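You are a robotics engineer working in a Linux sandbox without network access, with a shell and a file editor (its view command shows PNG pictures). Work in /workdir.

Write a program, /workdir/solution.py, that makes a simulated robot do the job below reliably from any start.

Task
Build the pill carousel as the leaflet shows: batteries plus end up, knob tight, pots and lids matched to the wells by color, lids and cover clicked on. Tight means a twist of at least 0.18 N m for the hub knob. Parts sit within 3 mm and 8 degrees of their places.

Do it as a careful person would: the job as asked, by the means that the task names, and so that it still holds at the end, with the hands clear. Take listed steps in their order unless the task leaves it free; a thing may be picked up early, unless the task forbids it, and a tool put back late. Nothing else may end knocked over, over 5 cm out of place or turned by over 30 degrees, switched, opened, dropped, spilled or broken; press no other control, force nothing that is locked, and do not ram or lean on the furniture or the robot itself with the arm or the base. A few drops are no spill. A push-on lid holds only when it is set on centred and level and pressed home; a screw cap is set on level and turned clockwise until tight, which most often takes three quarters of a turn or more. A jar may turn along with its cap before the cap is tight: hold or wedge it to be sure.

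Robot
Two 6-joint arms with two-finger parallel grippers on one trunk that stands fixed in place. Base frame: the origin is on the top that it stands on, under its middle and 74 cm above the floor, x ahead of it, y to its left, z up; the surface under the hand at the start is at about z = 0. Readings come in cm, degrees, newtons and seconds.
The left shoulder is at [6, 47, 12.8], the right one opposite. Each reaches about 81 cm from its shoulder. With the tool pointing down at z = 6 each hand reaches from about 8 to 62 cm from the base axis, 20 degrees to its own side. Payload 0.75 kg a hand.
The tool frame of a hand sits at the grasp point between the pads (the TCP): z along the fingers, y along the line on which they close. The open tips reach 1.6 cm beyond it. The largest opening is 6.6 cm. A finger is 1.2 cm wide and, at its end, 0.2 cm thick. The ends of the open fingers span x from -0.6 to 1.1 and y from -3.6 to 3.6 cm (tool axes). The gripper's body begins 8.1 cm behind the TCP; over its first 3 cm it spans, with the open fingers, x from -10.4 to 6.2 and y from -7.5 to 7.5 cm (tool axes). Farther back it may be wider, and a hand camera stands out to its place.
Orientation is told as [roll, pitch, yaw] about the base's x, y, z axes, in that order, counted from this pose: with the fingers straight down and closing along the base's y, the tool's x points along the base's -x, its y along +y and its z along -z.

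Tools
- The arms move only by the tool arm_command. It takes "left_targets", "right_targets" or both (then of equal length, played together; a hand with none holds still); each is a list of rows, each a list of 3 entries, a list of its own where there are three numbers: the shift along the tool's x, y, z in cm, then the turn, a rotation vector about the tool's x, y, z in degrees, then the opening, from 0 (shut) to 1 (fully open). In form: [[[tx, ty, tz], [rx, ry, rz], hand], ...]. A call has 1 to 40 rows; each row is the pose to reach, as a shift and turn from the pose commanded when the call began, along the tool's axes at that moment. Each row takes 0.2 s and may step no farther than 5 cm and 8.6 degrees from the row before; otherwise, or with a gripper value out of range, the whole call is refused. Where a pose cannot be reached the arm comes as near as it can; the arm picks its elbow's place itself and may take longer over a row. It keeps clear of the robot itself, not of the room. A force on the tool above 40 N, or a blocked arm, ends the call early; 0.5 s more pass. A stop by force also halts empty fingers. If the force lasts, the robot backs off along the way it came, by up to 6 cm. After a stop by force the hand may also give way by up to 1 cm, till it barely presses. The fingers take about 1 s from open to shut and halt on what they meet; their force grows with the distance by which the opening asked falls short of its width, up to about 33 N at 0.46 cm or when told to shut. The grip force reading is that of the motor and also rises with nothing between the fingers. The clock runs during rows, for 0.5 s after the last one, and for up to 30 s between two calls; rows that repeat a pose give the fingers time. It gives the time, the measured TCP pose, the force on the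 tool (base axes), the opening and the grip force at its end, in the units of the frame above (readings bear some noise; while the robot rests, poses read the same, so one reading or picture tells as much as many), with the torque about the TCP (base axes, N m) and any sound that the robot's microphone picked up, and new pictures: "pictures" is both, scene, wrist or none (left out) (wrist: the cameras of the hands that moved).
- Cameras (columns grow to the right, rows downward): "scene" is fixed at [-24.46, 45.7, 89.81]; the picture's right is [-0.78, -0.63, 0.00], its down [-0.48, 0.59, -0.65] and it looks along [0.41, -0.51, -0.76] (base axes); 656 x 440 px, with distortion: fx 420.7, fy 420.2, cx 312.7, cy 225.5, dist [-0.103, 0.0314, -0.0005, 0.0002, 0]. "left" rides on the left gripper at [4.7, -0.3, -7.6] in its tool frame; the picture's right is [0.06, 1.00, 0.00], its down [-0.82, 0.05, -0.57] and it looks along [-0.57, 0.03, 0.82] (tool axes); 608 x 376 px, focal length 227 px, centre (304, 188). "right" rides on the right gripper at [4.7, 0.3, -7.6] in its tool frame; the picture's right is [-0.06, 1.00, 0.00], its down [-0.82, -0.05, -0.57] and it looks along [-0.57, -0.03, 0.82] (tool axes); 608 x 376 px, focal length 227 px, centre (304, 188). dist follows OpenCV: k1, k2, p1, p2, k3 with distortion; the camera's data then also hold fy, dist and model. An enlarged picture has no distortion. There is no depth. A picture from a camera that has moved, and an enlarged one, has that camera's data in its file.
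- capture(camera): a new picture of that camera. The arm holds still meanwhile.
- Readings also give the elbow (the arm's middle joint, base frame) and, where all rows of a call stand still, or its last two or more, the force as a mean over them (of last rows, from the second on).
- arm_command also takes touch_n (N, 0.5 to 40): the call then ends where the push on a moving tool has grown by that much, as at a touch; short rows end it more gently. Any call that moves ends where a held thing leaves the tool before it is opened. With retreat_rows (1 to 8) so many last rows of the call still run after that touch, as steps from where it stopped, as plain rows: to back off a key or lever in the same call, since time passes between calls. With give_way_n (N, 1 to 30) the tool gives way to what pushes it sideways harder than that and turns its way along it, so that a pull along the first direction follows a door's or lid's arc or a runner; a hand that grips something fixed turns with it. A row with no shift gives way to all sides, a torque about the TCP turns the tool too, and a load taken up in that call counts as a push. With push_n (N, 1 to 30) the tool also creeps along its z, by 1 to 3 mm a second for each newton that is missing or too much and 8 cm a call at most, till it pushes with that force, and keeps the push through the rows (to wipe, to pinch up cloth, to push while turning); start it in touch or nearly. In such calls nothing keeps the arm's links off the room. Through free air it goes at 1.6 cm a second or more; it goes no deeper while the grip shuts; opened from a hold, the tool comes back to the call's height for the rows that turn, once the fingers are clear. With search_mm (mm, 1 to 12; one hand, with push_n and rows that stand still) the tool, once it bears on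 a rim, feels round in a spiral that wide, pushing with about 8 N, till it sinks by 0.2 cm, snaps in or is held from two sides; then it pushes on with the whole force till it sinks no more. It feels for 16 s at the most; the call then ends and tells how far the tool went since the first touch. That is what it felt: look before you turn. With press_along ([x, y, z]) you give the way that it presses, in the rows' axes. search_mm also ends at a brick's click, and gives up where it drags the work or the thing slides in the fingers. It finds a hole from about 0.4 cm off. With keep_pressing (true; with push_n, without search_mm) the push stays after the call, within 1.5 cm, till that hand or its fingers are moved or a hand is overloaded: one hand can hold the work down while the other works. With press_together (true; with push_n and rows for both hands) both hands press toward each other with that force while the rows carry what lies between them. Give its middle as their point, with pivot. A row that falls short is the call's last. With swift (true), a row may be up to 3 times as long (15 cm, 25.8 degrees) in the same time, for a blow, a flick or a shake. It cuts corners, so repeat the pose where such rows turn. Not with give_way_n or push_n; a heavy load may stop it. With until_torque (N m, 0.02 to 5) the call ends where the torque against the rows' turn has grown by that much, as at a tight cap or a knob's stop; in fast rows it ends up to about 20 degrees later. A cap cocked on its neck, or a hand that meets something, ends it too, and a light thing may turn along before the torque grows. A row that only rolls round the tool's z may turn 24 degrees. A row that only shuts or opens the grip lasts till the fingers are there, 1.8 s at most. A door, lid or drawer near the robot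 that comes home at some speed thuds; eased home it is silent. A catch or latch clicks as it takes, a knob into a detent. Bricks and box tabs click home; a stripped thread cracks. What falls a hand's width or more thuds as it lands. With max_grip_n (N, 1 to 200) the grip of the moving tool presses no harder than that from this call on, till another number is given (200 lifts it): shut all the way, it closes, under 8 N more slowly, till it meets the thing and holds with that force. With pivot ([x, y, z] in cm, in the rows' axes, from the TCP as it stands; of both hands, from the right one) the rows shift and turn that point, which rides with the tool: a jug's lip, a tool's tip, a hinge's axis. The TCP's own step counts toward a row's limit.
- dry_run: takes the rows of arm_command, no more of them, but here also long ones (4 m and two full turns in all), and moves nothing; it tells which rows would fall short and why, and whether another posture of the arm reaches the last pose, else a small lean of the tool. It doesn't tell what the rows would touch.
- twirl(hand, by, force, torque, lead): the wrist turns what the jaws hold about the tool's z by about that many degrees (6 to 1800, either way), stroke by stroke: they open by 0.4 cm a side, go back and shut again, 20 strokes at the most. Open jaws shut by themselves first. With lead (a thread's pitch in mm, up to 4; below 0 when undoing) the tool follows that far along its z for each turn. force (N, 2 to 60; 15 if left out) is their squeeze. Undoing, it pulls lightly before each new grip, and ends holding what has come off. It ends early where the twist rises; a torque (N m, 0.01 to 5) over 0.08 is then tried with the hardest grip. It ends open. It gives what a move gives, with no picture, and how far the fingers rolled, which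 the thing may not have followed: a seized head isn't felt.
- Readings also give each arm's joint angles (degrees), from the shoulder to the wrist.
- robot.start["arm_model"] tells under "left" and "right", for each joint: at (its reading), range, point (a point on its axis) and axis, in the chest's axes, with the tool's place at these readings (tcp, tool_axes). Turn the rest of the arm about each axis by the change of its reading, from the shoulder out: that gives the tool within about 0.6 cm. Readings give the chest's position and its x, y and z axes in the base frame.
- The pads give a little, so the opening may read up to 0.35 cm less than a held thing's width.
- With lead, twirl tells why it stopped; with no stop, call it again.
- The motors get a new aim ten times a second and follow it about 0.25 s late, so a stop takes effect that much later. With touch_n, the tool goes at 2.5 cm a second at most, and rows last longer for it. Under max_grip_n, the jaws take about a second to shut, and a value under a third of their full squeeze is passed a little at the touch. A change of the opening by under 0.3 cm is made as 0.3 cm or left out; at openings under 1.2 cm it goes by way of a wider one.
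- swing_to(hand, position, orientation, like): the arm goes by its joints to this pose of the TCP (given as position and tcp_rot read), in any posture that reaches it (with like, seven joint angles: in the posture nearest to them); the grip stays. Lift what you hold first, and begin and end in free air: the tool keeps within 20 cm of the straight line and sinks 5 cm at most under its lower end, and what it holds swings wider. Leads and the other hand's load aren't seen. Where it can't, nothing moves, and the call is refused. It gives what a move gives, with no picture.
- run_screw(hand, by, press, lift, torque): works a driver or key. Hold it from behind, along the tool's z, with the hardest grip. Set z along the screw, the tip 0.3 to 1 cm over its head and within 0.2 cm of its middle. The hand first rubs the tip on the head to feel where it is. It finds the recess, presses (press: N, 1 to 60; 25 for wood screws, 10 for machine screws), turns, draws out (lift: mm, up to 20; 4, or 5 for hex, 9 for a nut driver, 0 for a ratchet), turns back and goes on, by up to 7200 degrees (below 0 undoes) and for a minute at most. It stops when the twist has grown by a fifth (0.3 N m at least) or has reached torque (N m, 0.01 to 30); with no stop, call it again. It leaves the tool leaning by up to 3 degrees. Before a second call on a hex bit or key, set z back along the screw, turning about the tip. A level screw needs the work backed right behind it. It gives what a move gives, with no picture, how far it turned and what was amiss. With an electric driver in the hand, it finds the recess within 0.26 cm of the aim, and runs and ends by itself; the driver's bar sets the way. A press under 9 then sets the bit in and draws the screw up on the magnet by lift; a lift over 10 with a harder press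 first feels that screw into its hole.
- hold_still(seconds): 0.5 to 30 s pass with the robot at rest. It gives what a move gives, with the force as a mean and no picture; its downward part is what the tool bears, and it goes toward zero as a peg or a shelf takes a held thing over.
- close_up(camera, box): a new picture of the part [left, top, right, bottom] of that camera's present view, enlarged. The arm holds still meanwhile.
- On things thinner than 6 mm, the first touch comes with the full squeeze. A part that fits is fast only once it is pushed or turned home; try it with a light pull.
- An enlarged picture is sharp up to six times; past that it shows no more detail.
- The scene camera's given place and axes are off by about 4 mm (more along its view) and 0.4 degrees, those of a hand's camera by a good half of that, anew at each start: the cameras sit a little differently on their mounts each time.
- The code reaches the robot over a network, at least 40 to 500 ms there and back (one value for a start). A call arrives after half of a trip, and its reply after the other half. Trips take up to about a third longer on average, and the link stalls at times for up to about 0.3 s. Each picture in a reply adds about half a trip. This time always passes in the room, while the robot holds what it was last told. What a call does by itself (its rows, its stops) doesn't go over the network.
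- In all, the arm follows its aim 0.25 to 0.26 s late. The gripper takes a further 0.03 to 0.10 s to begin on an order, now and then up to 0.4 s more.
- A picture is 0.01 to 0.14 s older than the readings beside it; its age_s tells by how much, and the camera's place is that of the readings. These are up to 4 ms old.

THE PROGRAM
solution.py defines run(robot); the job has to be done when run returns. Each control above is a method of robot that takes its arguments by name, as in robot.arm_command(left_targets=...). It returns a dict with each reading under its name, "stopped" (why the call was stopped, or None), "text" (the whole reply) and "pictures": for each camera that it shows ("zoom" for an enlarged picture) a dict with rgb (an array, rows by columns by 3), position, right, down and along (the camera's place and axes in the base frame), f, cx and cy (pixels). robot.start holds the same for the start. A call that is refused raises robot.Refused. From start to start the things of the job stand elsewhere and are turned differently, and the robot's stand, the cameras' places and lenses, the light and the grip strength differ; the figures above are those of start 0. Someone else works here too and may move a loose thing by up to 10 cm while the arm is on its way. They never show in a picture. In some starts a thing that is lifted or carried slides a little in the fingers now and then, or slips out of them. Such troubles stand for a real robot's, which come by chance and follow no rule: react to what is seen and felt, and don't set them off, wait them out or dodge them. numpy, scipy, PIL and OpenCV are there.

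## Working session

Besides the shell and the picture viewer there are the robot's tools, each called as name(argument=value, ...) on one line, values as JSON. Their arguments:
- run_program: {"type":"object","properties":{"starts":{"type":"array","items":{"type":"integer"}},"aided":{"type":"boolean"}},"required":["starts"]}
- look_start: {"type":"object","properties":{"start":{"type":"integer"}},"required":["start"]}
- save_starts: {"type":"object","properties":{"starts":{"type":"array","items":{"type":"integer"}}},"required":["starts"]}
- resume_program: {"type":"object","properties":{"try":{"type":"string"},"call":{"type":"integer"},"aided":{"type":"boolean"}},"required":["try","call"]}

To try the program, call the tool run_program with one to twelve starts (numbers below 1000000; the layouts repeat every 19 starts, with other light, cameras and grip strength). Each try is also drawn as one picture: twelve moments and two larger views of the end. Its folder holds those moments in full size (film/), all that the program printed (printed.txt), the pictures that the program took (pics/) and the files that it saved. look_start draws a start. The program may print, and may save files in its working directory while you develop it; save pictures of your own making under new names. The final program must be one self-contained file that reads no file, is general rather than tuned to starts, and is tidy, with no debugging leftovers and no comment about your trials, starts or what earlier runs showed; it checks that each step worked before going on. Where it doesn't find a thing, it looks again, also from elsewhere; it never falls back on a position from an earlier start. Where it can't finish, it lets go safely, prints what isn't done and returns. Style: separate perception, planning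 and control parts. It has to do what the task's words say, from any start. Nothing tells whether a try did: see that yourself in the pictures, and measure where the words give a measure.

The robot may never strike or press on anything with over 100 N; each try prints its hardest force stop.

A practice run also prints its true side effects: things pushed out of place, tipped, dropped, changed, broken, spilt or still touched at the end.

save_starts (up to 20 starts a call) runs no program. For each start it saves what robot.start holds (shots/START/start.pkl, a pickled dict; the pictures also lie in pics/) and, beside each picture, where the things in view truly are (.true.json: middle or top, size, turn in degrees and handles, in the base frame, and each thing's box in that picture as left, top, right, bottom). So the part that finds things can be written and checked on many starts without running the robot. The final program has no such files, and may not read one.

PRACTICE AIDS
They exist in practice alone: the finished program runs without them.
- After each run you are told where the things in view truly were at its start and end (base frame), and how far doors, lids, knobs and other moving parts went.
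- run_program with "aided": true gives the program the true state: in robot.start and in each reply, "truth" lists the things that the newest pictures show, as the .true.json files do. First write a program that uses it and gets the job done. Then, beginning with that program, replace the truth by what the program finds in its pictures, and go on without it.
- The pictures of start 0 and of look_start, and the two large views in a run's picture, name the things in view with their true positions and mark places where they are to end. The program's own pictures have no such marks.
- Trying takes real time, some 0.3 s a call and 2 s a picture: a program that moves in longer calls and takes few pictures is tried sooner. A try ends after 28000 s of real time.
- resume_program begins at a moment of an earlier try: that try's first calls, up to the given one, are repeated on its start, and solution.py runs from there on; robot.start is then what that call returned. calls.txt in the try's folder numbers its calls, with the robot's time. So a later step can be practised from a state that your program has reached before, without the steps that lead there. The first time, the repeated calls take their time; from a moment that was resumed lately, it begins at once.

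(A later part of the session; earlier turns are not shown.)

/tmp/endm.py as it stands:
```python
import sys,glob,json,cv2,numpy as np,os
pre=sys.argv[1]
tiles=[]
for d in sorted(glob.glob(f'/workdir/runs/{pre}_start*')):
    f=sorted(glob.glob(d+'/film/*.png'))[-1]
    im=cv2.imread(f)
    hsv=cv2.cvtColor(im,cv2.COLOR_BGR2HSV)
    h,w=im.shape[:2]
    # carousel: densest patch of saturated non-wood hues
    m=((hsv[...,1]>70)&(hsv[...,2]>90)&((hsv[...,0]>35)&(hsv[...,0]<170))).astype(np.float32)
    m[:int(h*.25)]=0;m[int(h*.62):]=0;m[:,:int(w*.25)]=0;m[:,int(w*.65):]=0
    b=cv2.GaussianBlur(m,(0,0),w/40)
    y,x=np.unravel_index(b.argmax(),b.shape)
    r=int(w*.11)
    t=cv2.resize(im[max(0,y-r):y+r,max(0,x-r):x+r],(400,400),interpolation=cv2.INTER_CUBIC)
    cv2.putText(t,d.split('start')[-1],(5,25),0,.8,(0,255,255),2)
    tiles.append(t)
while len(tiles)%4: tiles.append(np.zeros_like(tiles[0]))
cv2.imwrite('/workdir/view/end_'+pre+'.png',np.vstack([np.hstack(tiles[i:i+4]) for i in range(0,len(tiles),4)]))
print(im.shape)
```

run_program(starts=[327,341,342,343,344,345,346,347,348,349,350])

```text
start 327: the program ran to its end; ended at 1563 s after 669 calls; force stops 0; side effects: none; picture: runs/057_start327/film.png
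truly, at the start (base frame, cm): carousel base middle [24.4, 3.1, 3.5], turned -90.0 degrees; battery middle [22.9, 34.0, 2.5], turned -10.0 degrees; battery middle [35.6, 61.5, 2.5], turned -65.0 degrees; pill pot middle [16.7, -16.0, 1.7], turned 78.0 degrees; pill pot middle [6.0, -30.0, 1.7], turned 127.0 degrees; pill pot middle [29.3, -33.5, 1.7], turned 33.0 degrees; pill pot middle [12.1, -23.6, 1.7], turned 174.0 degrees; pill pot middle [26.4, -24.7, 1.7], turned 167.0 degrees; pill pot middle [19.3, -23.1, 1.7], turned 147.0 degrees; pill pot middle [31.0, -15.1, 1.7], turned -75.0 degrees; brass bushing middle [24.1, 40.5, 1.9], turned 17.0 degrees; day wheel middle [39.2, 33.7, 1.8], turned -76.0 degrees; pill pot lid middle [32.2, -45.8, 0.6], turned 95.0 degrees; pill pot lid middle [48.3, -21.6, 0.6], turned 115.0 degrees; pill pot lid middle [39.9, -15.0, 0.6], turned -98.0 degrees; pill pot lid middle [38.8, -33.7, 0.6], turned -58.0 degrees
truly, at the end (base frame, cm): carousel base middle [24.4, 3.2, 3.5], turned -90.0 degrees; pill pot middle [19.6, 6.1, 4.5], turned 35.0 degrees; pill pot middle [31.7, 9.0, 4.5], turned 161.0 degrees; pill pot middle [31.8, 3.3, 4.5], turned -179.0 degrees; pill pot middle [27.5, -0.1, 4.5], turned -137.0 degrees; pill pot middle [22.0, 1.1, 4.5], turned -90.0 degrees; day wheel middle [26.0, 6.1, 4.2], turned -90.0 degrees; pill pot lid middle [19.6, 6.1, 6.1], turned -174.0 degrees; pill pot lid middle [22.0, 11.1, 5.9], turned -155.0 degrees; pill pot lid middle [27.4, 12.4, 5.9], turned -7.0 degrees; pill pot lid middle [31.7, 9.0, 5.9], turned 4.0 degrees; pill pot lid middle [31.8, 3.3, 5.9], turned -119.0 degrees; pill pot lid middle [27.5, -0.1, 5.9], turned 5.0 degrees; pill pot lid middle [22.0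, 1.1, 5.9], turned 48.0 degrees; battery cover middle [25.9, -7.3, 5.7], turned -91.0 degrees; hub knob middle [25.9, 6.3, 7.1], turned 131.0 degrees
Setback with the orange pot: the fingers missed the orange pot.
The carousel is built.

start 341: the program ran to its end; ended at 1147 s after 588 calls; force stops 0; side effects: none; picture: runs/057_start341/film.png
truly, at the start (base frame, cm): carousel base middle [27.7, -0.4, 3.5], turned 168.0 degrees; battery middle [21.6, 37.2, 2.5], turned 169.0 degrees; battery middle [9.2, 18.7, 2.5], turned 112.0 degrees; pill pot middle [6.6, -9.4, 1.7], turned 34.0 degrees; pill pot middle [30.7, -48.7, 1.7], turned -61.0 degrees; pill pot middle [20.5, -38.3, 1.7], turned 85.0 degrees; pill pot middle [25.1, -19.9, 1.7], turned -171.0 degrees; pill pot middle [28.1, -29.7, 1.7], turned -74.0 degrees; pill pot middle [17.2, -25.7, 1.7], turned 121.0 degrees; pill pot middle [31.2, -21.7, 1.7], turned -106.0 degrees; brass bushing middle [33.6, 47.6, 1.9], turned 137.0 degrees; day wheel middle [41.0, 28.5, 1.8], turned -65.0 degrees; pill pot lid middle [38.6, -45.4, 0.6], turned 177.0 degrees; pill pot lid middle [55.8, -25.4, 0.6], turned 83.0 degrees; pill pot lid middle [40.4, -19.1, 0.6], turned -106.0 degrees; pill pot lid middle [32.1, -37.7, 0.6], turned -153.0 degrees
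truly, at the end (base frame, cm): carousel base middle [27.6, 0.0, 3.5], turned 169.0 degrees; pill pot middle [31.5, 4.2, 4.5], turned 52.0 degrees; pill pot middle [36.0, 1.0, 4.5], turned 5.0 degrees; pill pot middle [36.4, -4.5, 4.5], turned 76.0 degrees; pill pot middle [32.3, -8.2, 4.5], turned -132.0 degrees; pill pot middle [24.1, -2.4, 4.5], turned 98.0 degrees; pill pot middle [26.2, 2.7, 4.5], turned 6.0 degrees; brass bushing middle [30.4, -2.1, 4.3], turned 79.0 degrees; day wheel middle [30.5, -2.1, 4.2], turned 171.0 degrees; pill pot lid middle [31.5, 4.2, 6.1], turned -81.0 degrees; pill pot lid middle [36.1, 1.0, 6.1], turned 93.0 degrees; pill pot lid middle [36.4, -4.5, 6.1], turned -84.0 degrees; pill pot lid middle [32.3, -8.2, 5.9], turned -145.0 degrees; pill pot lid middle [26.9, -7.3, 5.9], turned -99.0 degrees; pill pot lid middle [24.1, -2.4, 5.9], turned -156.0 degrees; pill pot lid middle [26.2, 2.7, 5.9], turned 1.0 degrees
Setback with the wheel: stopped in row 7 (left hand): the held thing left the tool; the commanded pose is now the measured one.
Setback with the blue pot: the fingers missed the blue pot.
The carousel is built.

start 342: the program ran to its end; ended at 1340 s after 626 calls; force stops 0; side effects: none; picture: runs/057_start342/film.png
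truly, at the start (base frame, cm): carousel base middle [24.3, 0.3, 3.5], turned -89.0 degrees; battery middle [7.4, 32.0, 2.5], turned -8.0 degrees; battery middle [18.6, 44.8, 2.5], turned 54.0 degrees; pill pot middle [4.7, -12.6, 1.7], turned -177.0 degrees; pill pot middle [24.3, -51.5, 1.7], turned 61.0 degrees; pill pot middle [25.1, -35.3, 1.7], turned -51.0 degrees; pill pot middle [16.4, -35.0, 1.7], turned 18.0 degrees; pill pot middle [26.8, -29.0, 1.7], turned -95.0 degrees; pill pot middle [9.3, -21.4, 1.7], turned -71.0 degrees; pill pot middle [19.8, -17.4, 1.7], turned -73.0 degrees; brass bushing middle [6.8, -3.4, 1.9], turned 101.0 degrees; day wheel middle [32.5, 27.1, 1.8], turned -80.0 degrees; pill pot lid middle [35.2, -50.2, 0.6], turned -17.0 degrees; pill pot lid middle [47.2, -27.7, 0.6], turned -124.0 degrees; pill pot lid middle [30.8, -18.9, 0.6], turned -98.0 degrees; pill pot lid middle [33.9, -35.7, 0.6], turned -82.0 degrees
truly, at the end (base frame, cm): carousel base middle [24.3, 0.3, 3.5], turned -89.0 degrees; pill pot middle [19.3, 3.2, 4.5], turned 139.0 degrees; pill pot middle [31.4, 6.2, 4.5], turned -176.0 degrees; pill pot middle [31.5, 0.7, 4.5], turned -80.0 degrees; pill pot middle [27.3, -2.9, 4.5], turned -26.0 degrees; pill pot middle [21.8, -1.8, 4.5], turned -58.0 degrees; day wheel middle [25.8, 3.3, 4.2], turned -89.0 degrees; pill pot lid middle [19.3, 3.2, 5.9], turned 83.0 degrees; pill pot lid middle [21.6, 8.2, 5.9], turned -126.0 degrees; pill pot lid middle [27.0, 9.7, 5.9], turned -36.0 degrees; pill pot lid middle [31.4, 6.2, 6.1], turned -38.0 degrees; pill pot lid middle [31.5, 0.7, 5.9], turned 21.0 degrees; pill pot lid middle [27.3, -2.9, 5.9], turned 172.0 degrees; pill pot lid middle [21.8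, -1.8, 5.9], turned 41.0 degrees; battery cover middle [26.0, -10.1, 5.7], turned -89.0 degrees; hub knob middle [25.7, 3.5, 7.1], turned 87.0 degrees
Setback with the red lid: the red lid has slid in the fingers.
The carousel is built.

start 343: the program ran to its end; ended at 1642 s after 744 calls; force stops 0; side effects: none; picture: runs/057_start343/film.png
truly, at the start (base frame, cm): carousel base middle [36.0, 10.3, 3.5], turned 3.0 degrees; battery middle [27.6, 29.9, 2.5], turned -125.0 degrees; battery middle [8.6, 14.0, 2.5], turned -106.0 degrees; pill pot middle [25.9, -8.3, 1.7], turned -116.0 degrees; pill pot middle [33.8, -49.1, 1.7], turned -66.0 degrees; pill pot middle [25.7, -33.3, 1.7], turned -75.0 degrees; pill pot middle [6.8, -22.0, 1.7], turned -132.0 degrees; pill pot middle [33.1, -21.7, 1.7], turned -82.0 degrees; pill pot middle [23.1, -20.0, 1.7], turned -118.0 degrees; pill pot middle [30.7, -15.7, 1.7], turned -80.0 degrees; brass bushing middle [17.1, 39.6, 1.9], turned -168.0 degrees; day wheel middle [41.3, 37.0, 1.8], turned -180.0 degrees; pill pot lid middle [32.4, -36.8, 0.6], turned -170.0 degrees; pill pot lid middle [57.8, -19.8, 0.6], turned -114.0 degrees; pill pot lid middle [39.7, -10.0, 0.6], turned -126.0 degrees; pill pot lid middle [41.3, -38.0, 0.6], turned -72.0 degrees
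truly, at the end (base frame, cm): carousel base middle [35.9, 10.6, 3.5], turned 2.0 degrees; battery middle [46.5, 10.6, 4.9], turned -122.0 degrees; pill pot middle [32.9, 5.6, 4.5], turned -85.0 degrees; pill pot middle [27.8, 7.9, 4.5], turned -7.0 degrees; pill pot middle [35.5, 17.7, 4.5], turned -6.0 degrees; pill pot middle [39.0, 13.4, 4.5], turned -162.0 degrees; pill pot middle [37.8, 8.0, 4.5], turned -3.0 degrees; day wheel middle [32.8, 12.0, 4.2], turned 0.0 degrees; pill pot lid middle [32.9, 5.6, 5.9], turned -64.0 degrees; pill pot lid middle [27.8, 7.9, 5.9], turned -38.0 degrees; pill pot lid middle [26.6, 13.4, 5.9], turned -125.0 degrees; pill pot lid middle [30.1, 17.7, 5.9], turned 79.0 degrees; pill pot lid middle [35.5, 17.8, 6.1], turned 17.0 degrees; pill pot lid middle [39.0, 13.4, 6.1], turned -52.0 degrees; pill pot lid middle [37.8, 8.0, 5.9], turned 99.0 degrees; battery cover middle [46.4, 12.5, 5.7], turned 2.0 degrees
Setback with the wheel: the fingers missed the wheel.
The carousel is built.

start 344: the program ran to its end; ended at 1337 s after 606 calls; force stops 0; side effects: none; picture: runs/057_start344/film.png
truly, at the start (base frame, cm): carousel base middle [25.9, 3.9, 3.5], turned -16.0 degrees; battery middle [37.3, 50.1, 2.5], turned -100.0 degrees; battery middle [8.7, 27.2, 2.5], turned 142.0 degrees; pill pot middle [12.7, -17.8, 1.7], turned 50.0 degrees; pill pot middle [12.4, -34.3, 1.7], turned 123.0 degrees; pill pot middle [31.2, -29.3, 1.7], turned -61.0 degrees; pill pot middle [23.6, -35.9, 1.7], turned 128.0 degrees; pill pot middle [31.2, -22.7, 1.7], turned -95.0 degrees; pill pot middle [21.8, -24.8, 1.7], turned -170.0 degrees; pill pot middle [30.5, -15.6, 1.7], turned 26.0 degrees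; brass bushing middle [57.1, 39.8, 1.9], turned -12.0 degrees; day wheel middle [40.9, 33.2, 1.8], turned -74.0 degrees; pill pot lid middle [36.9, -41.3, 0.6], turned 180.0 degrees; pill pot lid middle [45.9, -19.0, 0.6], turned -108.0 degrees; pill pot lid middle [38.5, -15.0, 0.6], turned -96.0 degrees; pill pot lid middle [41.3, -30.5, 0.6], turned 156.0 degrees
truly, at the end (base frame, cm): carousel base middle [25.6, 4.5, 3.5], turned -17.0 degrees; pill pot middle [21.1, 0.6, 4.5], turned 81.0 degrees; pill pot middle [17.0, 4.4, 4.5], turned -72.0 degrees; pill pot middle [17.5, 9.9, 4.5], turned -60.0 degrees; pill pot middle [22.1, 13.1, 4.5], turned -137.0 degrees; pill pot middle [27.4, 11.4, 4.5], turned -4.0 degrees; pill pot middle [29.4, 6.2, 4.5], turned 159.0 degrees; pill pot middle [26.6, 1.4, 4.5], turned -21.0 degrees; day wheel middle [23.1, 6.8, 4.2], turned -18.0 degrees; pill pot lid middle [21.1, 0.6, 5.9], turned -91.0 degrees; pill pot lid middle [17.0, 4.4, 5.9], turned -64.0 degrees; pill pot lid middle [17.5, 9.9, 5.9], turned -81.0 degrees; pill pot lid middle [22.1, 13.1, 5.9], turned 95.0 degrees; pill pot lid middle [27.4, 11.4, 5.9], turned 19.0 degrees; pill pot lid middle [29.4, 6.2, 5.9], turned -95.0 degrees; pill pot lid middle [26.6, 1.4, 5.9], turned 6.0 degrees
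Setback with the green pot: the green pot is not where it was.
The carousel is built.

start 345: the program ran to its end; ended at 1563 s after 702 calls; force stops 0; side effects: none; picture: runs/057_start345/film.png
truly, at the start (base frame, cm): carousel base middle [35.6, 5.4, 3.5], turned -91.0 degrees; battery middle [19.2, 13.0, 2.5], turned 78.0 degrees; battery middle [21.8, 22.9, 2.5], turned -3.0 degrees; pill pot middle [10.3, -2.4, 1.7], turned -177.0 degrees; pill pot middle [28.9, -42.4, 1.7], turned 83.0 degrees; pill pot middle [23.6, -24.1, 1.7], turned -61.0 degrees; pill pot middle [10.9, -29.6, 1.7], turned 66.0 degrees; pill pot middle [30.3, -21.7, 1.7], turned -63.0 degrees; pill pot middle [21.5, -12.7, 1.7], turned -45.0 degrees; pill pot middle [28.6, -14.2, 1.7], turned 52.0 degrees; brass bushing middle [44.0, 50.3, 1.9], turned 170.0 degrees; day wheel middle [41.0, 33.5, 1.8], turned -65.0 degrees; pill pot lid middle [44.6, -43.2, 0.6], turned 154.0 degrees; pill pot lid middle [51.4, -23.5, 0.6], turned 93.0 degrees; pill pot lid middle [36.6, -13.1, 0.6], turned -110.0 degrees; pill pot lid middle [35.6, -31.0, 0.6], turned -61.0 degrees
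truly, at the end (base frame, cm): carousel base middle [35.5, 5.4, 3.5], turned -91.0 degrees; battery middle [38.8, -5.2, 4.9], turned 17.0 degrees; battery middle [35.0, -5.1, 4.9], turned -4.0 degrees; pill pot middle [30.7, 8.7, 4.5], turned 106.0 degrees; pill pot middle [38.8, 14.7, 4.5], turned -32.0 degrees; pill pot middle [43.0, 11.1, 4.5], turned 122.0 degrees; pill pot middle [42.8, 5.6, 4.5], turned -64.0 degrees; pill pot middle [38.4, 2.2, 4.5], turned -17.0 degrees; pill pot middle [33.0, 3.6, 4.5], turned 65.0 degrees; day wheel middle [37.1, 8.5, 4.2], turned -92.0 degrees; pill pot lid middle [30.7, 8.7, 5.9], turned -147.0 degrees; pill pot lid middle [33.3, 13.7, 5.9], turned -180.0 degrees; pill pot lid middle [38.8, 14.7, 5.9], turned -66.0 degrees; pill pot lid middle [43.0, 11.1, 5.9], turned -3.0 degrees; pill pot lid middle [42.8, 5.6, 5.9], turned 68.0 degrees; pill pot lid middle [38.4, 2.2, 5.9], turned 107.0 degrees
The carousel is built.

start 346: the program ran to its end; ended at 1543 s after 631 calls; force stops 0; side effects: none; picture: runs/057_start346/film.png
truly, at the start (base frame, cm): carousel base middle [24.4, 3.1, 3.5], turned -90.0 degrees; battery middle [22.9, 34.0, 2.5], turned -10.0 degrees; battery middle [35.6, 61.5, 2.5], turned -65.0 degrees; pill pot middle [16.7, -16.0, 1.7], turned 78.0 degrees; pill pot middle [6.0, -30.0, 1.7], turned 127.0 degrees; pill pot middle [29.3, -33.5, 1.7], turned 33.0 degrees; pill pot middle [26.4, -24.7, 1.7], turned 167.0 degrees; pill pot middle [19.2, -23.1, 1.7], turned 147.0 degrees; pill pot middle [31.0, -15.1, 1.7], turned -75.0 degrees; brass bushing middle [24.1, 40.5, 1.9], turned 17.0 degrees; day wheel middle [39.2, 33.7, 1.8], turned -76.0 degrees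; pill pot lid middle [32.1, -45.8, 0.6], turned 95.0 degrees; pill pot lid middle [48.3, -21.6, 0.6], turned 115.0 degrees; pill pot lid middle [39.9, -15.0, 0.6], turned -98.0 degrees; pill pot lid middle [38.8, -33.7, 0.6], turned -58.0 degrees; pill pot lid middle [47.0, 0.2, 0.6], turned -150.0 degrees
truly, at the end (base frame, cm): carousel base middle [24.5, 3.4, 3.5], turned -90.0 degrees; battery middle [24.1, -7.1, 4.9], turned -40.0 degrees; pill pot middle [31.9, 9.2, 4.5], turned 159.0 degrees; pill pot middle [31.8, 3.7, 4.5], turned -179.0 degrees; pill pot middle [27.3, 0.3, 4.5], turned -140.0 degrees; pill pot middle [21.9, 1.6, 4.5], turned -92.0 degrees; day wheel middle [26.0, 6.6, 4.2], turned -91.0 degrees; pill pot lid middle [19.6, 6.7, 5.9], turned -175.0 degrees; pill pot lid middle [22.2, 11.6, 5.9], turned 99.0 degrees; pill pot lid middle [27.5, 12.7, 5.9], turned -8.0 degrees; pill pot lid middle [31.9, 9.2, 5.9], turned 1.0 degrees; pill pot lid middle [31.8, 3.7, 5.9], turned -121.0 degrees; pill pot lid middle [27.3, 0.3, 5.9], turned -10.0 degrees; pill pot lid middle [21.9, 1.6, 5.9], turned 76.0 degrees; battery cover middle [26.0, -7.1, 5.7], turned -90.0 degrees; hub knob middle [26.0, 6.5, 7.1], turned 134.0 degrees
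Setback with the cover: the fingers missed the cover.
The carousel is built.

start 347: the program ran to its end; ended at 1246 s after 568 calls; force stops 0; side effects: none; picture: runs/057_start347/film.png
truly, at the start (base frame, cm): carousel base middle [37.6, -5.8, 3.5], turned 87.0 degrees; battery middle [24.1, 43.3, 2.5], turned 3.0 degrees; battery middle [17.9, 35.4, 2.5], turned -162.0 degrees; pill pot middle [25.1, -26.7, 1.7], turned 163.0 degrees; pill pot middle [28.1, -47.8, 1.7], turned -58.0 degrees; pill pot middle [31.6, -39.6, 1.7], turned -86.0 degrees; pill pot middle [22.8, -38.4, 1.7], turned 3.0 degrees; pill pot middle [31.2, -32.0, 1.7], turned -83.0 degrees; pill pot middle [6.0, -18.7, 1.7], turned -108.0 degrees; pill pot middle [31.0, -26.0, 1.7], turned -90.0 degrees; brass bushing middle [21.1, -16.6, 1.9], turned 76.0 degrees; day wheel middle [39.1, 25.6, 1.8], turned -61.0 degrees; pill pot lid middle [36.9, -50.4, 0.6], turned 46.0 degrees; pill pot lid middle [53.5, -31.2, 0.6], turned -113.0 degrees; pill pot lid middle [36.8, -23.7, 0.6], turned 92.0 degrees; pill pot lid middle [38.0, -41.9, 0.6], turned -92.0 degrees
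truly, at the end (base frame, cm): carousel base middle [37.5, -6.0, 3.5], turned 86.0 degrees; pill pot middle [42.1, -9.4, 4.5], turned 162.0 degrees; pill pot middle [39.3, -14.2, 4.5], turned -61.0 degrees; pill pot middle [33.8, -15.2, 4.5], turned -1.0 degrees; pill pot middle [29.7, -11.4, 4.5], turned 28.0 degrees; pill pot middle [30.0, -5.9, 4.5], turned -56.0 degrees; pill pot middle [34.6, -2.6, 4.5], turned -81.0 degrees; pill pot middle [39.9, -4.3, 4.5], turned -65.0 degrees; day wheel middle [35.7, -9.0, 4.2], turned 86.0 degrees; pill pot lid middle [42.1, -9.4, 6.1], turned 132.0 degrees; pill pot lid middle [39.3, -14.2, 5.9], turned -86.0 degrees; pill pot lid middle [33.8, -15.2, 5.9], turned 133.0 degrees; pill pot lid middle [29.7, -11.4, 5.9], turned -6.0 degrees; pill pot lid middle [30.0, -5.9, 5.9], turned 37.0 degrees; pill pot lid middle [34.6, -2.6, 5.9], turned 64.0 degrees; pill pot lid middle [39.9, -4.3, 5.9], turned 6.0 degrees
The carousel is built.

start 348: the program ran to its end; ended at 1523 s after 671 calls; force stops 0; side effects: none; picture: runs/057_start348/film.png
truly, at the start (base frame, cm): carousel base middle [32.3, 5.4, 3.5], turned -90.0 degrees; battery middle [32.0, 56.2, 2.5], turned 170.0 degrees; battery middle [25.4, 49.7, 2.5], turned -120.0 degrees; pill pot middle [19.6, -12.9, 1.7], turned -61.0 degrees; pill pot middle [21.7, -43.3, 1.7], turned 146.0 degrees; pill pot middle [30.8, -29.8, 1.7], turned 144.0 degrees; pill pot middle [23.5, -29.7, 1.7], turned 34.0 degrees; pill pot middle [30.4, -22.5, 1.7], turned -85.0 degrees; pill pot middle [29.2, -13.2, 1.7], turned -46.0 degrees; brass bushing middle [19.9, 40.2, 1.9], turned 21.0 degrees; day wheel middle [39.6, 33.2, 1.8],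 turned -73.0 degrees; pill pot lid middle [46.7, -39.3, 0.6], turned 160.0 degrees; pill pot lid middle [49.7, -20.9, 0.6], turned -137.0 degrees; pill pot lid middle [36.0, -12.7, 0.6], turned -178.0 degrees; pill pot lid middle [37.5, -29.7, 0.6], turned -99.0 degrees; pill pot lid middle [49.2, -1.9, 0.6], turned -68.0 degrees
truly, at the end (base frame, cm): carousel base middle [32.2, 5.6, 3.5], turned -89.0 degrees; pill pot middle [27.2, 8.7, 4.5], turned -75.0 degrees; pill pot middle [29.7, 13.7, 4.5], turned -108.0 degrees; pill pot middle [35.0, 14.9, 4.5], turned -170.0 degrees; pill pot middle [39.5, 11.4, 4.5], turned 107.0 degrees; pill pot middle [39.4, 5.8, 4.5], turned -70.0 degrees; pill pot middle [35.0, 2.4, 4.5], turned -13.0 degrees; pill pot middle [29.7, 3.7, 4.5], turned -30.0 degrees; brass bushing middle [33.7, 8.7, 4.3], turned -8.0 degrees; day wheel middle [33.7, 8.7, 4.2], turned -90.0 degrees; pill pot lid middle [27.2, 8.7, 5.9], turned -156.0 degrees; pill pot lid middle [29.7, 13.7, 5.9], turned -47.0 degrees; pill pot lid middle [35.0, 14.9, 5.9], turned -132.0 degrees; pill pot lid middle [39.5, 11.4, 5.9], turned -39.0 degrees; pill pot lid middle [39.4, 5.8, 5.9], turned -48.0 degrees; pill pot lid middle [35.0, 2.4, 5.9], turned 107.0 degrees
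Setback with the cover: the cover has slid in the fingers.
Setback with the red pot: the red pot has slid in the fingers.
The carousel is built.

start 349: the program ran to its end; ended at 1249 s after 632 calls; force stops 0; side effects: none; picture: runs/057_start349/film.png
truly, at the start (base frame, cm): carousel base middle [37.3, -4.5, 3.5], turned 0.0 degrees; battery middle [19.0, 19.3, 2.5], turned -99.0 degrees; battery middle [24.0, 33.4, 2.5], turned 130.0 degrees; pill pot middle [18.6, -15.4, 1.7], turned 45.0 degrees; pill pot middle [19.0, -55.3, 1.7], turned 101.0 degrees; pill pot middle [30.3, -42.0, 1.7], turned -94.0 degrees; pill pot middle [10.2, -32.4, 1.7], turned 167.0 degrees; pill pot middle [31.7, -28.7, 1.7], turned -84.0 degrees; pill pot middle [22.5, -33.4, 1.7], turned 59.0 degrees; pill pot middle [24.8, -22.5, 1.7], turned 146.0 degrees; brass bushing middle [31.5, 45.8, 1.9], turned 5.0 degrees; day wheel middle [41.0, 23.5, 1.8], turned -65.0 degrees; pill pot lid middle [42.1, -54.0, 0.6], turned -100.0 degrees; pill pot lid middle [48.0, -33.3, 0.6], turned -104.0 degrees; pill pot lid middle [42.6, -22.2, 0.6], turned -89.0 degrees; pill pot lid middle [39.1, -42.8, 0.6], turned -94.0 degrees
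truly, at the end (base frame, cm): carousel base middle [37.2, -4.5, 3.5], turned 0.0 degrees; pill pot middle [34.3, -9.2, 4.5], turned 92.0 degrees; pill pot middle [29.2, -7.0, 4.5], turned -151.0 degrees; pill pot middle [27.9, -1.6, 4.5], turned -92.0 degrees; pill pot middle [31.3, 2.8, 4.5], turned 4.0 degrees; pill pot middle [36.9, 3.0, 4.5], turned -83.0 degrees; pill pot middle [40.4, -1.4, 4.5], turned 60.0 degrees; pill pot middle [39.3, -6.8, 4.5], turned 93.0 degrees; brass bushing middle [34.2, -2.9, 4.3], turned -56.0 degrees; day wheel middle [34.2, -2.9, 4.2], turned 1.0 degrees; pill pot lid middle [34.3, -9.2, 5.9], turned -68.0 degrees; pill pot lid middle [29.2, -7.0, 6.1], turned -57.0 degrees; pill pot lid middle [27.9, -1.6, 6.1], turned -41.0 degrees; pill pot lid middle [31.3, 2.8, 5.9], turned -47.0 degrees; pill pot lid middle [36.9, 3.0, 5.9], turned -95.0 degrees; pill pot lid middle [40.4, -1.4, 5.9], turned 91.0 degrees
Setback with the knob: the knob is not where it was.
The carousel is built.

start 350: the program ran to its end; ended at 1218 s after 601 calls; force stops 0; side effects: none; picture: runs/057_start350/film.png
truly, at the start (base frame, cm): carousel base middle [32.5, -14.1, 3.5], turned -90.0 degrees; battery middle [30.5, 38.4, 2.5], turned 121.0 degrees; pill pot middle [9.0, -21.4, 1.7], turned -177.0 degrees; pill pot middle [18.7, -54.8, 1.7], turned -15.0 degrees; pill pot middle [29.8, -52.4, 1.7], turned -113.0 degrees; pill pot middle [12.2, -34.1, 1.7], turned -179.0 degrees; pill pot middle [23.4, -45.0, 1.7], turned -114.0 degrees; pill pot middle [22.6, -36.0, 1.7], turned -88.0 degrees; pill pot middle [30.8, -32.7, 1.7], turned -167.0 degrees; brass bushing middle [22.7, 5.5, 1.9], turned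 -119.0 degrees; day wheel middle [39.6, 14.9, 1.8], turned -62.0 degrees; pill pot lid middle [47.9, -58.2, 0.6], turned -95.0 degrees; pill pot lid middle [47.7, -41.1, 0.6], turned -105.0 degrees; pill pot lid middle [38.0, -32.4, 0.6], turned -102.0 degrees; pill pot lid middle [38.6, -49.9, 0.6], turned -81.0 degrees; pill pot lid middle [48.0, -33.9, 0.6], turned 152.0 degrees
truly, at the end (base frame, cm): carousel base middle [32.5, -14.1, 3.5], turned -90.0 degrees; pill pot middle [27.5, -10.8, 4.5], turned 120.0 degrees; pill pot middle [30.0, -5.8, 4.5], turned 164.0 degrees; pill pot middle [35.5, -4.7, 4.5], turned 3.0 degrees; pill pot middle [39.8, -8.2, 4.5], turned 89.0 degrees; pill pot middle [39.7, -13.9, 4.5], turned -55.0 degrees; pill pot middle [35.2, -17.2, 4.5], turned 15.0 degrees; pill pot middle [29.9, -15.9, 4.5], turned -170.0 degrees; day wheel middle [34.0, -10.9, 4.2], turned -91.0 degrees; pill pot lid middle [27.5, -10.8, 5.9], turned 9.0 degrees; pill pot lid middle [30.0, -5.8, 5.9], turned -63.0 degrees; pill pot lid middle [35.5, -4.7, 5.9], turned 166.0 degrees; pill pot lid middle [39.8, -8.2, 5.9], turned -37.0 degrees; pill pot lid middle [39.7, -13.9, 5.9], turned -166.0 degrees; pill pot lid middle [35.2, -17.2, 5.9], turned -3.0 degrees; pill pot lid middle [29.9, -15.9, 5.9], turned 94.0 degrees
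The carousel is built.
```

```bash
cd /workdir; cmp solution.py runs/057_start350/solution.py && cmp solution.py bak/final_05/solution.py && echo "same as tested"; grep -nE "#dev|note\(|checkpoint|open\(|pickle|truth" solution.py | head; cd tools; python lint.py | head -4; python /tmp/endm.py 057; cat ../runs/057_*/printed.txt | grep -v "^truly" | sort | uniq -c | sort -rn | cut -c1-170
```

```text
same as tested
single use: ['__str__', 'run']
undefined: set()
2321 lines; >120: 0 >130: 0 >140: 0 max 120
["                print(f'Setback with the {part}: {mishap}.')", "        print('The carousel is built.')", '        print(f\'Stopped: {trouble}. Not fitted: {", ".join(left) or "nothing"}.\')']
(400, 640, 3)
     11 The carousel is built.
      1 Setback with the wheel: the fingers missed the wheel.
      1 Setback with the wheel: stopped in row 7 (left hand): the held thing left the tool; the commanded pose is now the measured one.
      1 Setback with the red pot: the red pot has slid in the fingers.
      1 Setback with the red lid: the red lid has slid in the fingers.
      1 Setback with the orange pot: the fingers missed the orange pot.
      1 Setback with the knob: the knob is not where it was.
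      1 Setback with the green pot: the green pot is not where it was.
      1 Setback with the cover: the fingers missed the cover.
      1 Setback with the cover: the cover has slid in the fingers.
      1 Setback with the blue pot: the fingers missed the blue pot.
```

View /workdir/view/end_057.png

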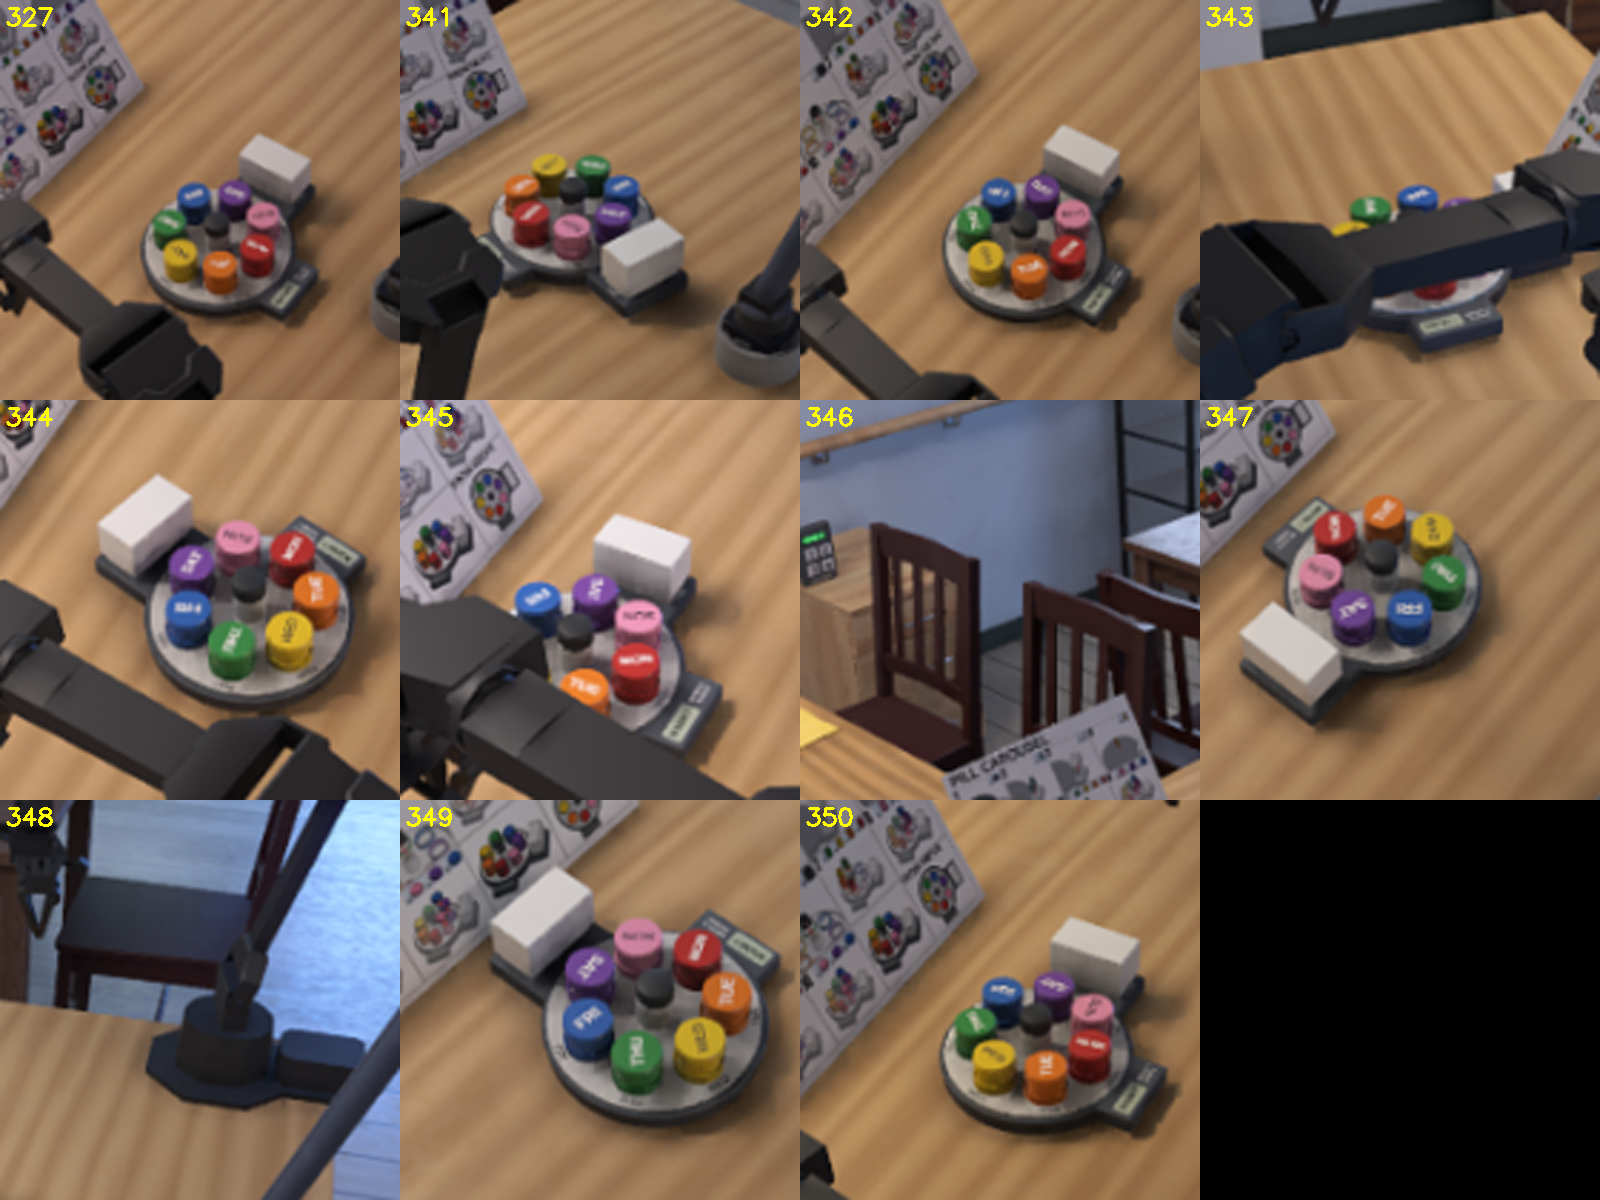

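```bash
cd /workdir; python - <<'E'
import cv2,glob,os,numpy as np
t=[]
for s in (343,345,346,348):
    f=sorted(glob.glob(f'runs/057_start{s}/pics/*zoom.png'),key=lambda f:int(os.path.basename(f).split('_')[0]))[-1]
    im=cv2.resize(cv2.imread(f),(608,376)); cv2.putText(im,str(s),(4,22),0,.8,(0,255,255),2); t.append(im)
cv2.imwrite('view/a.png',np.vstack([np.hstack(t[:2]),np.hstack(t[2:])]))
E
```

```text
(no output)
```

View /workdir/view/a.png

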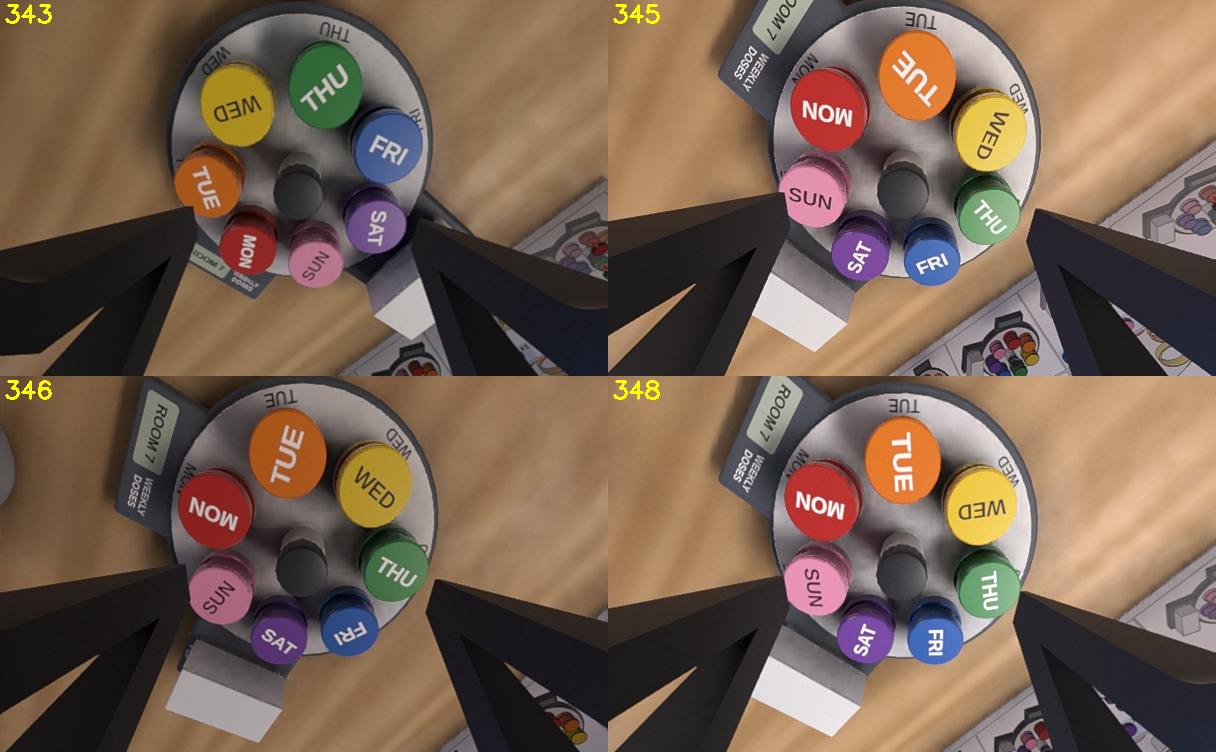

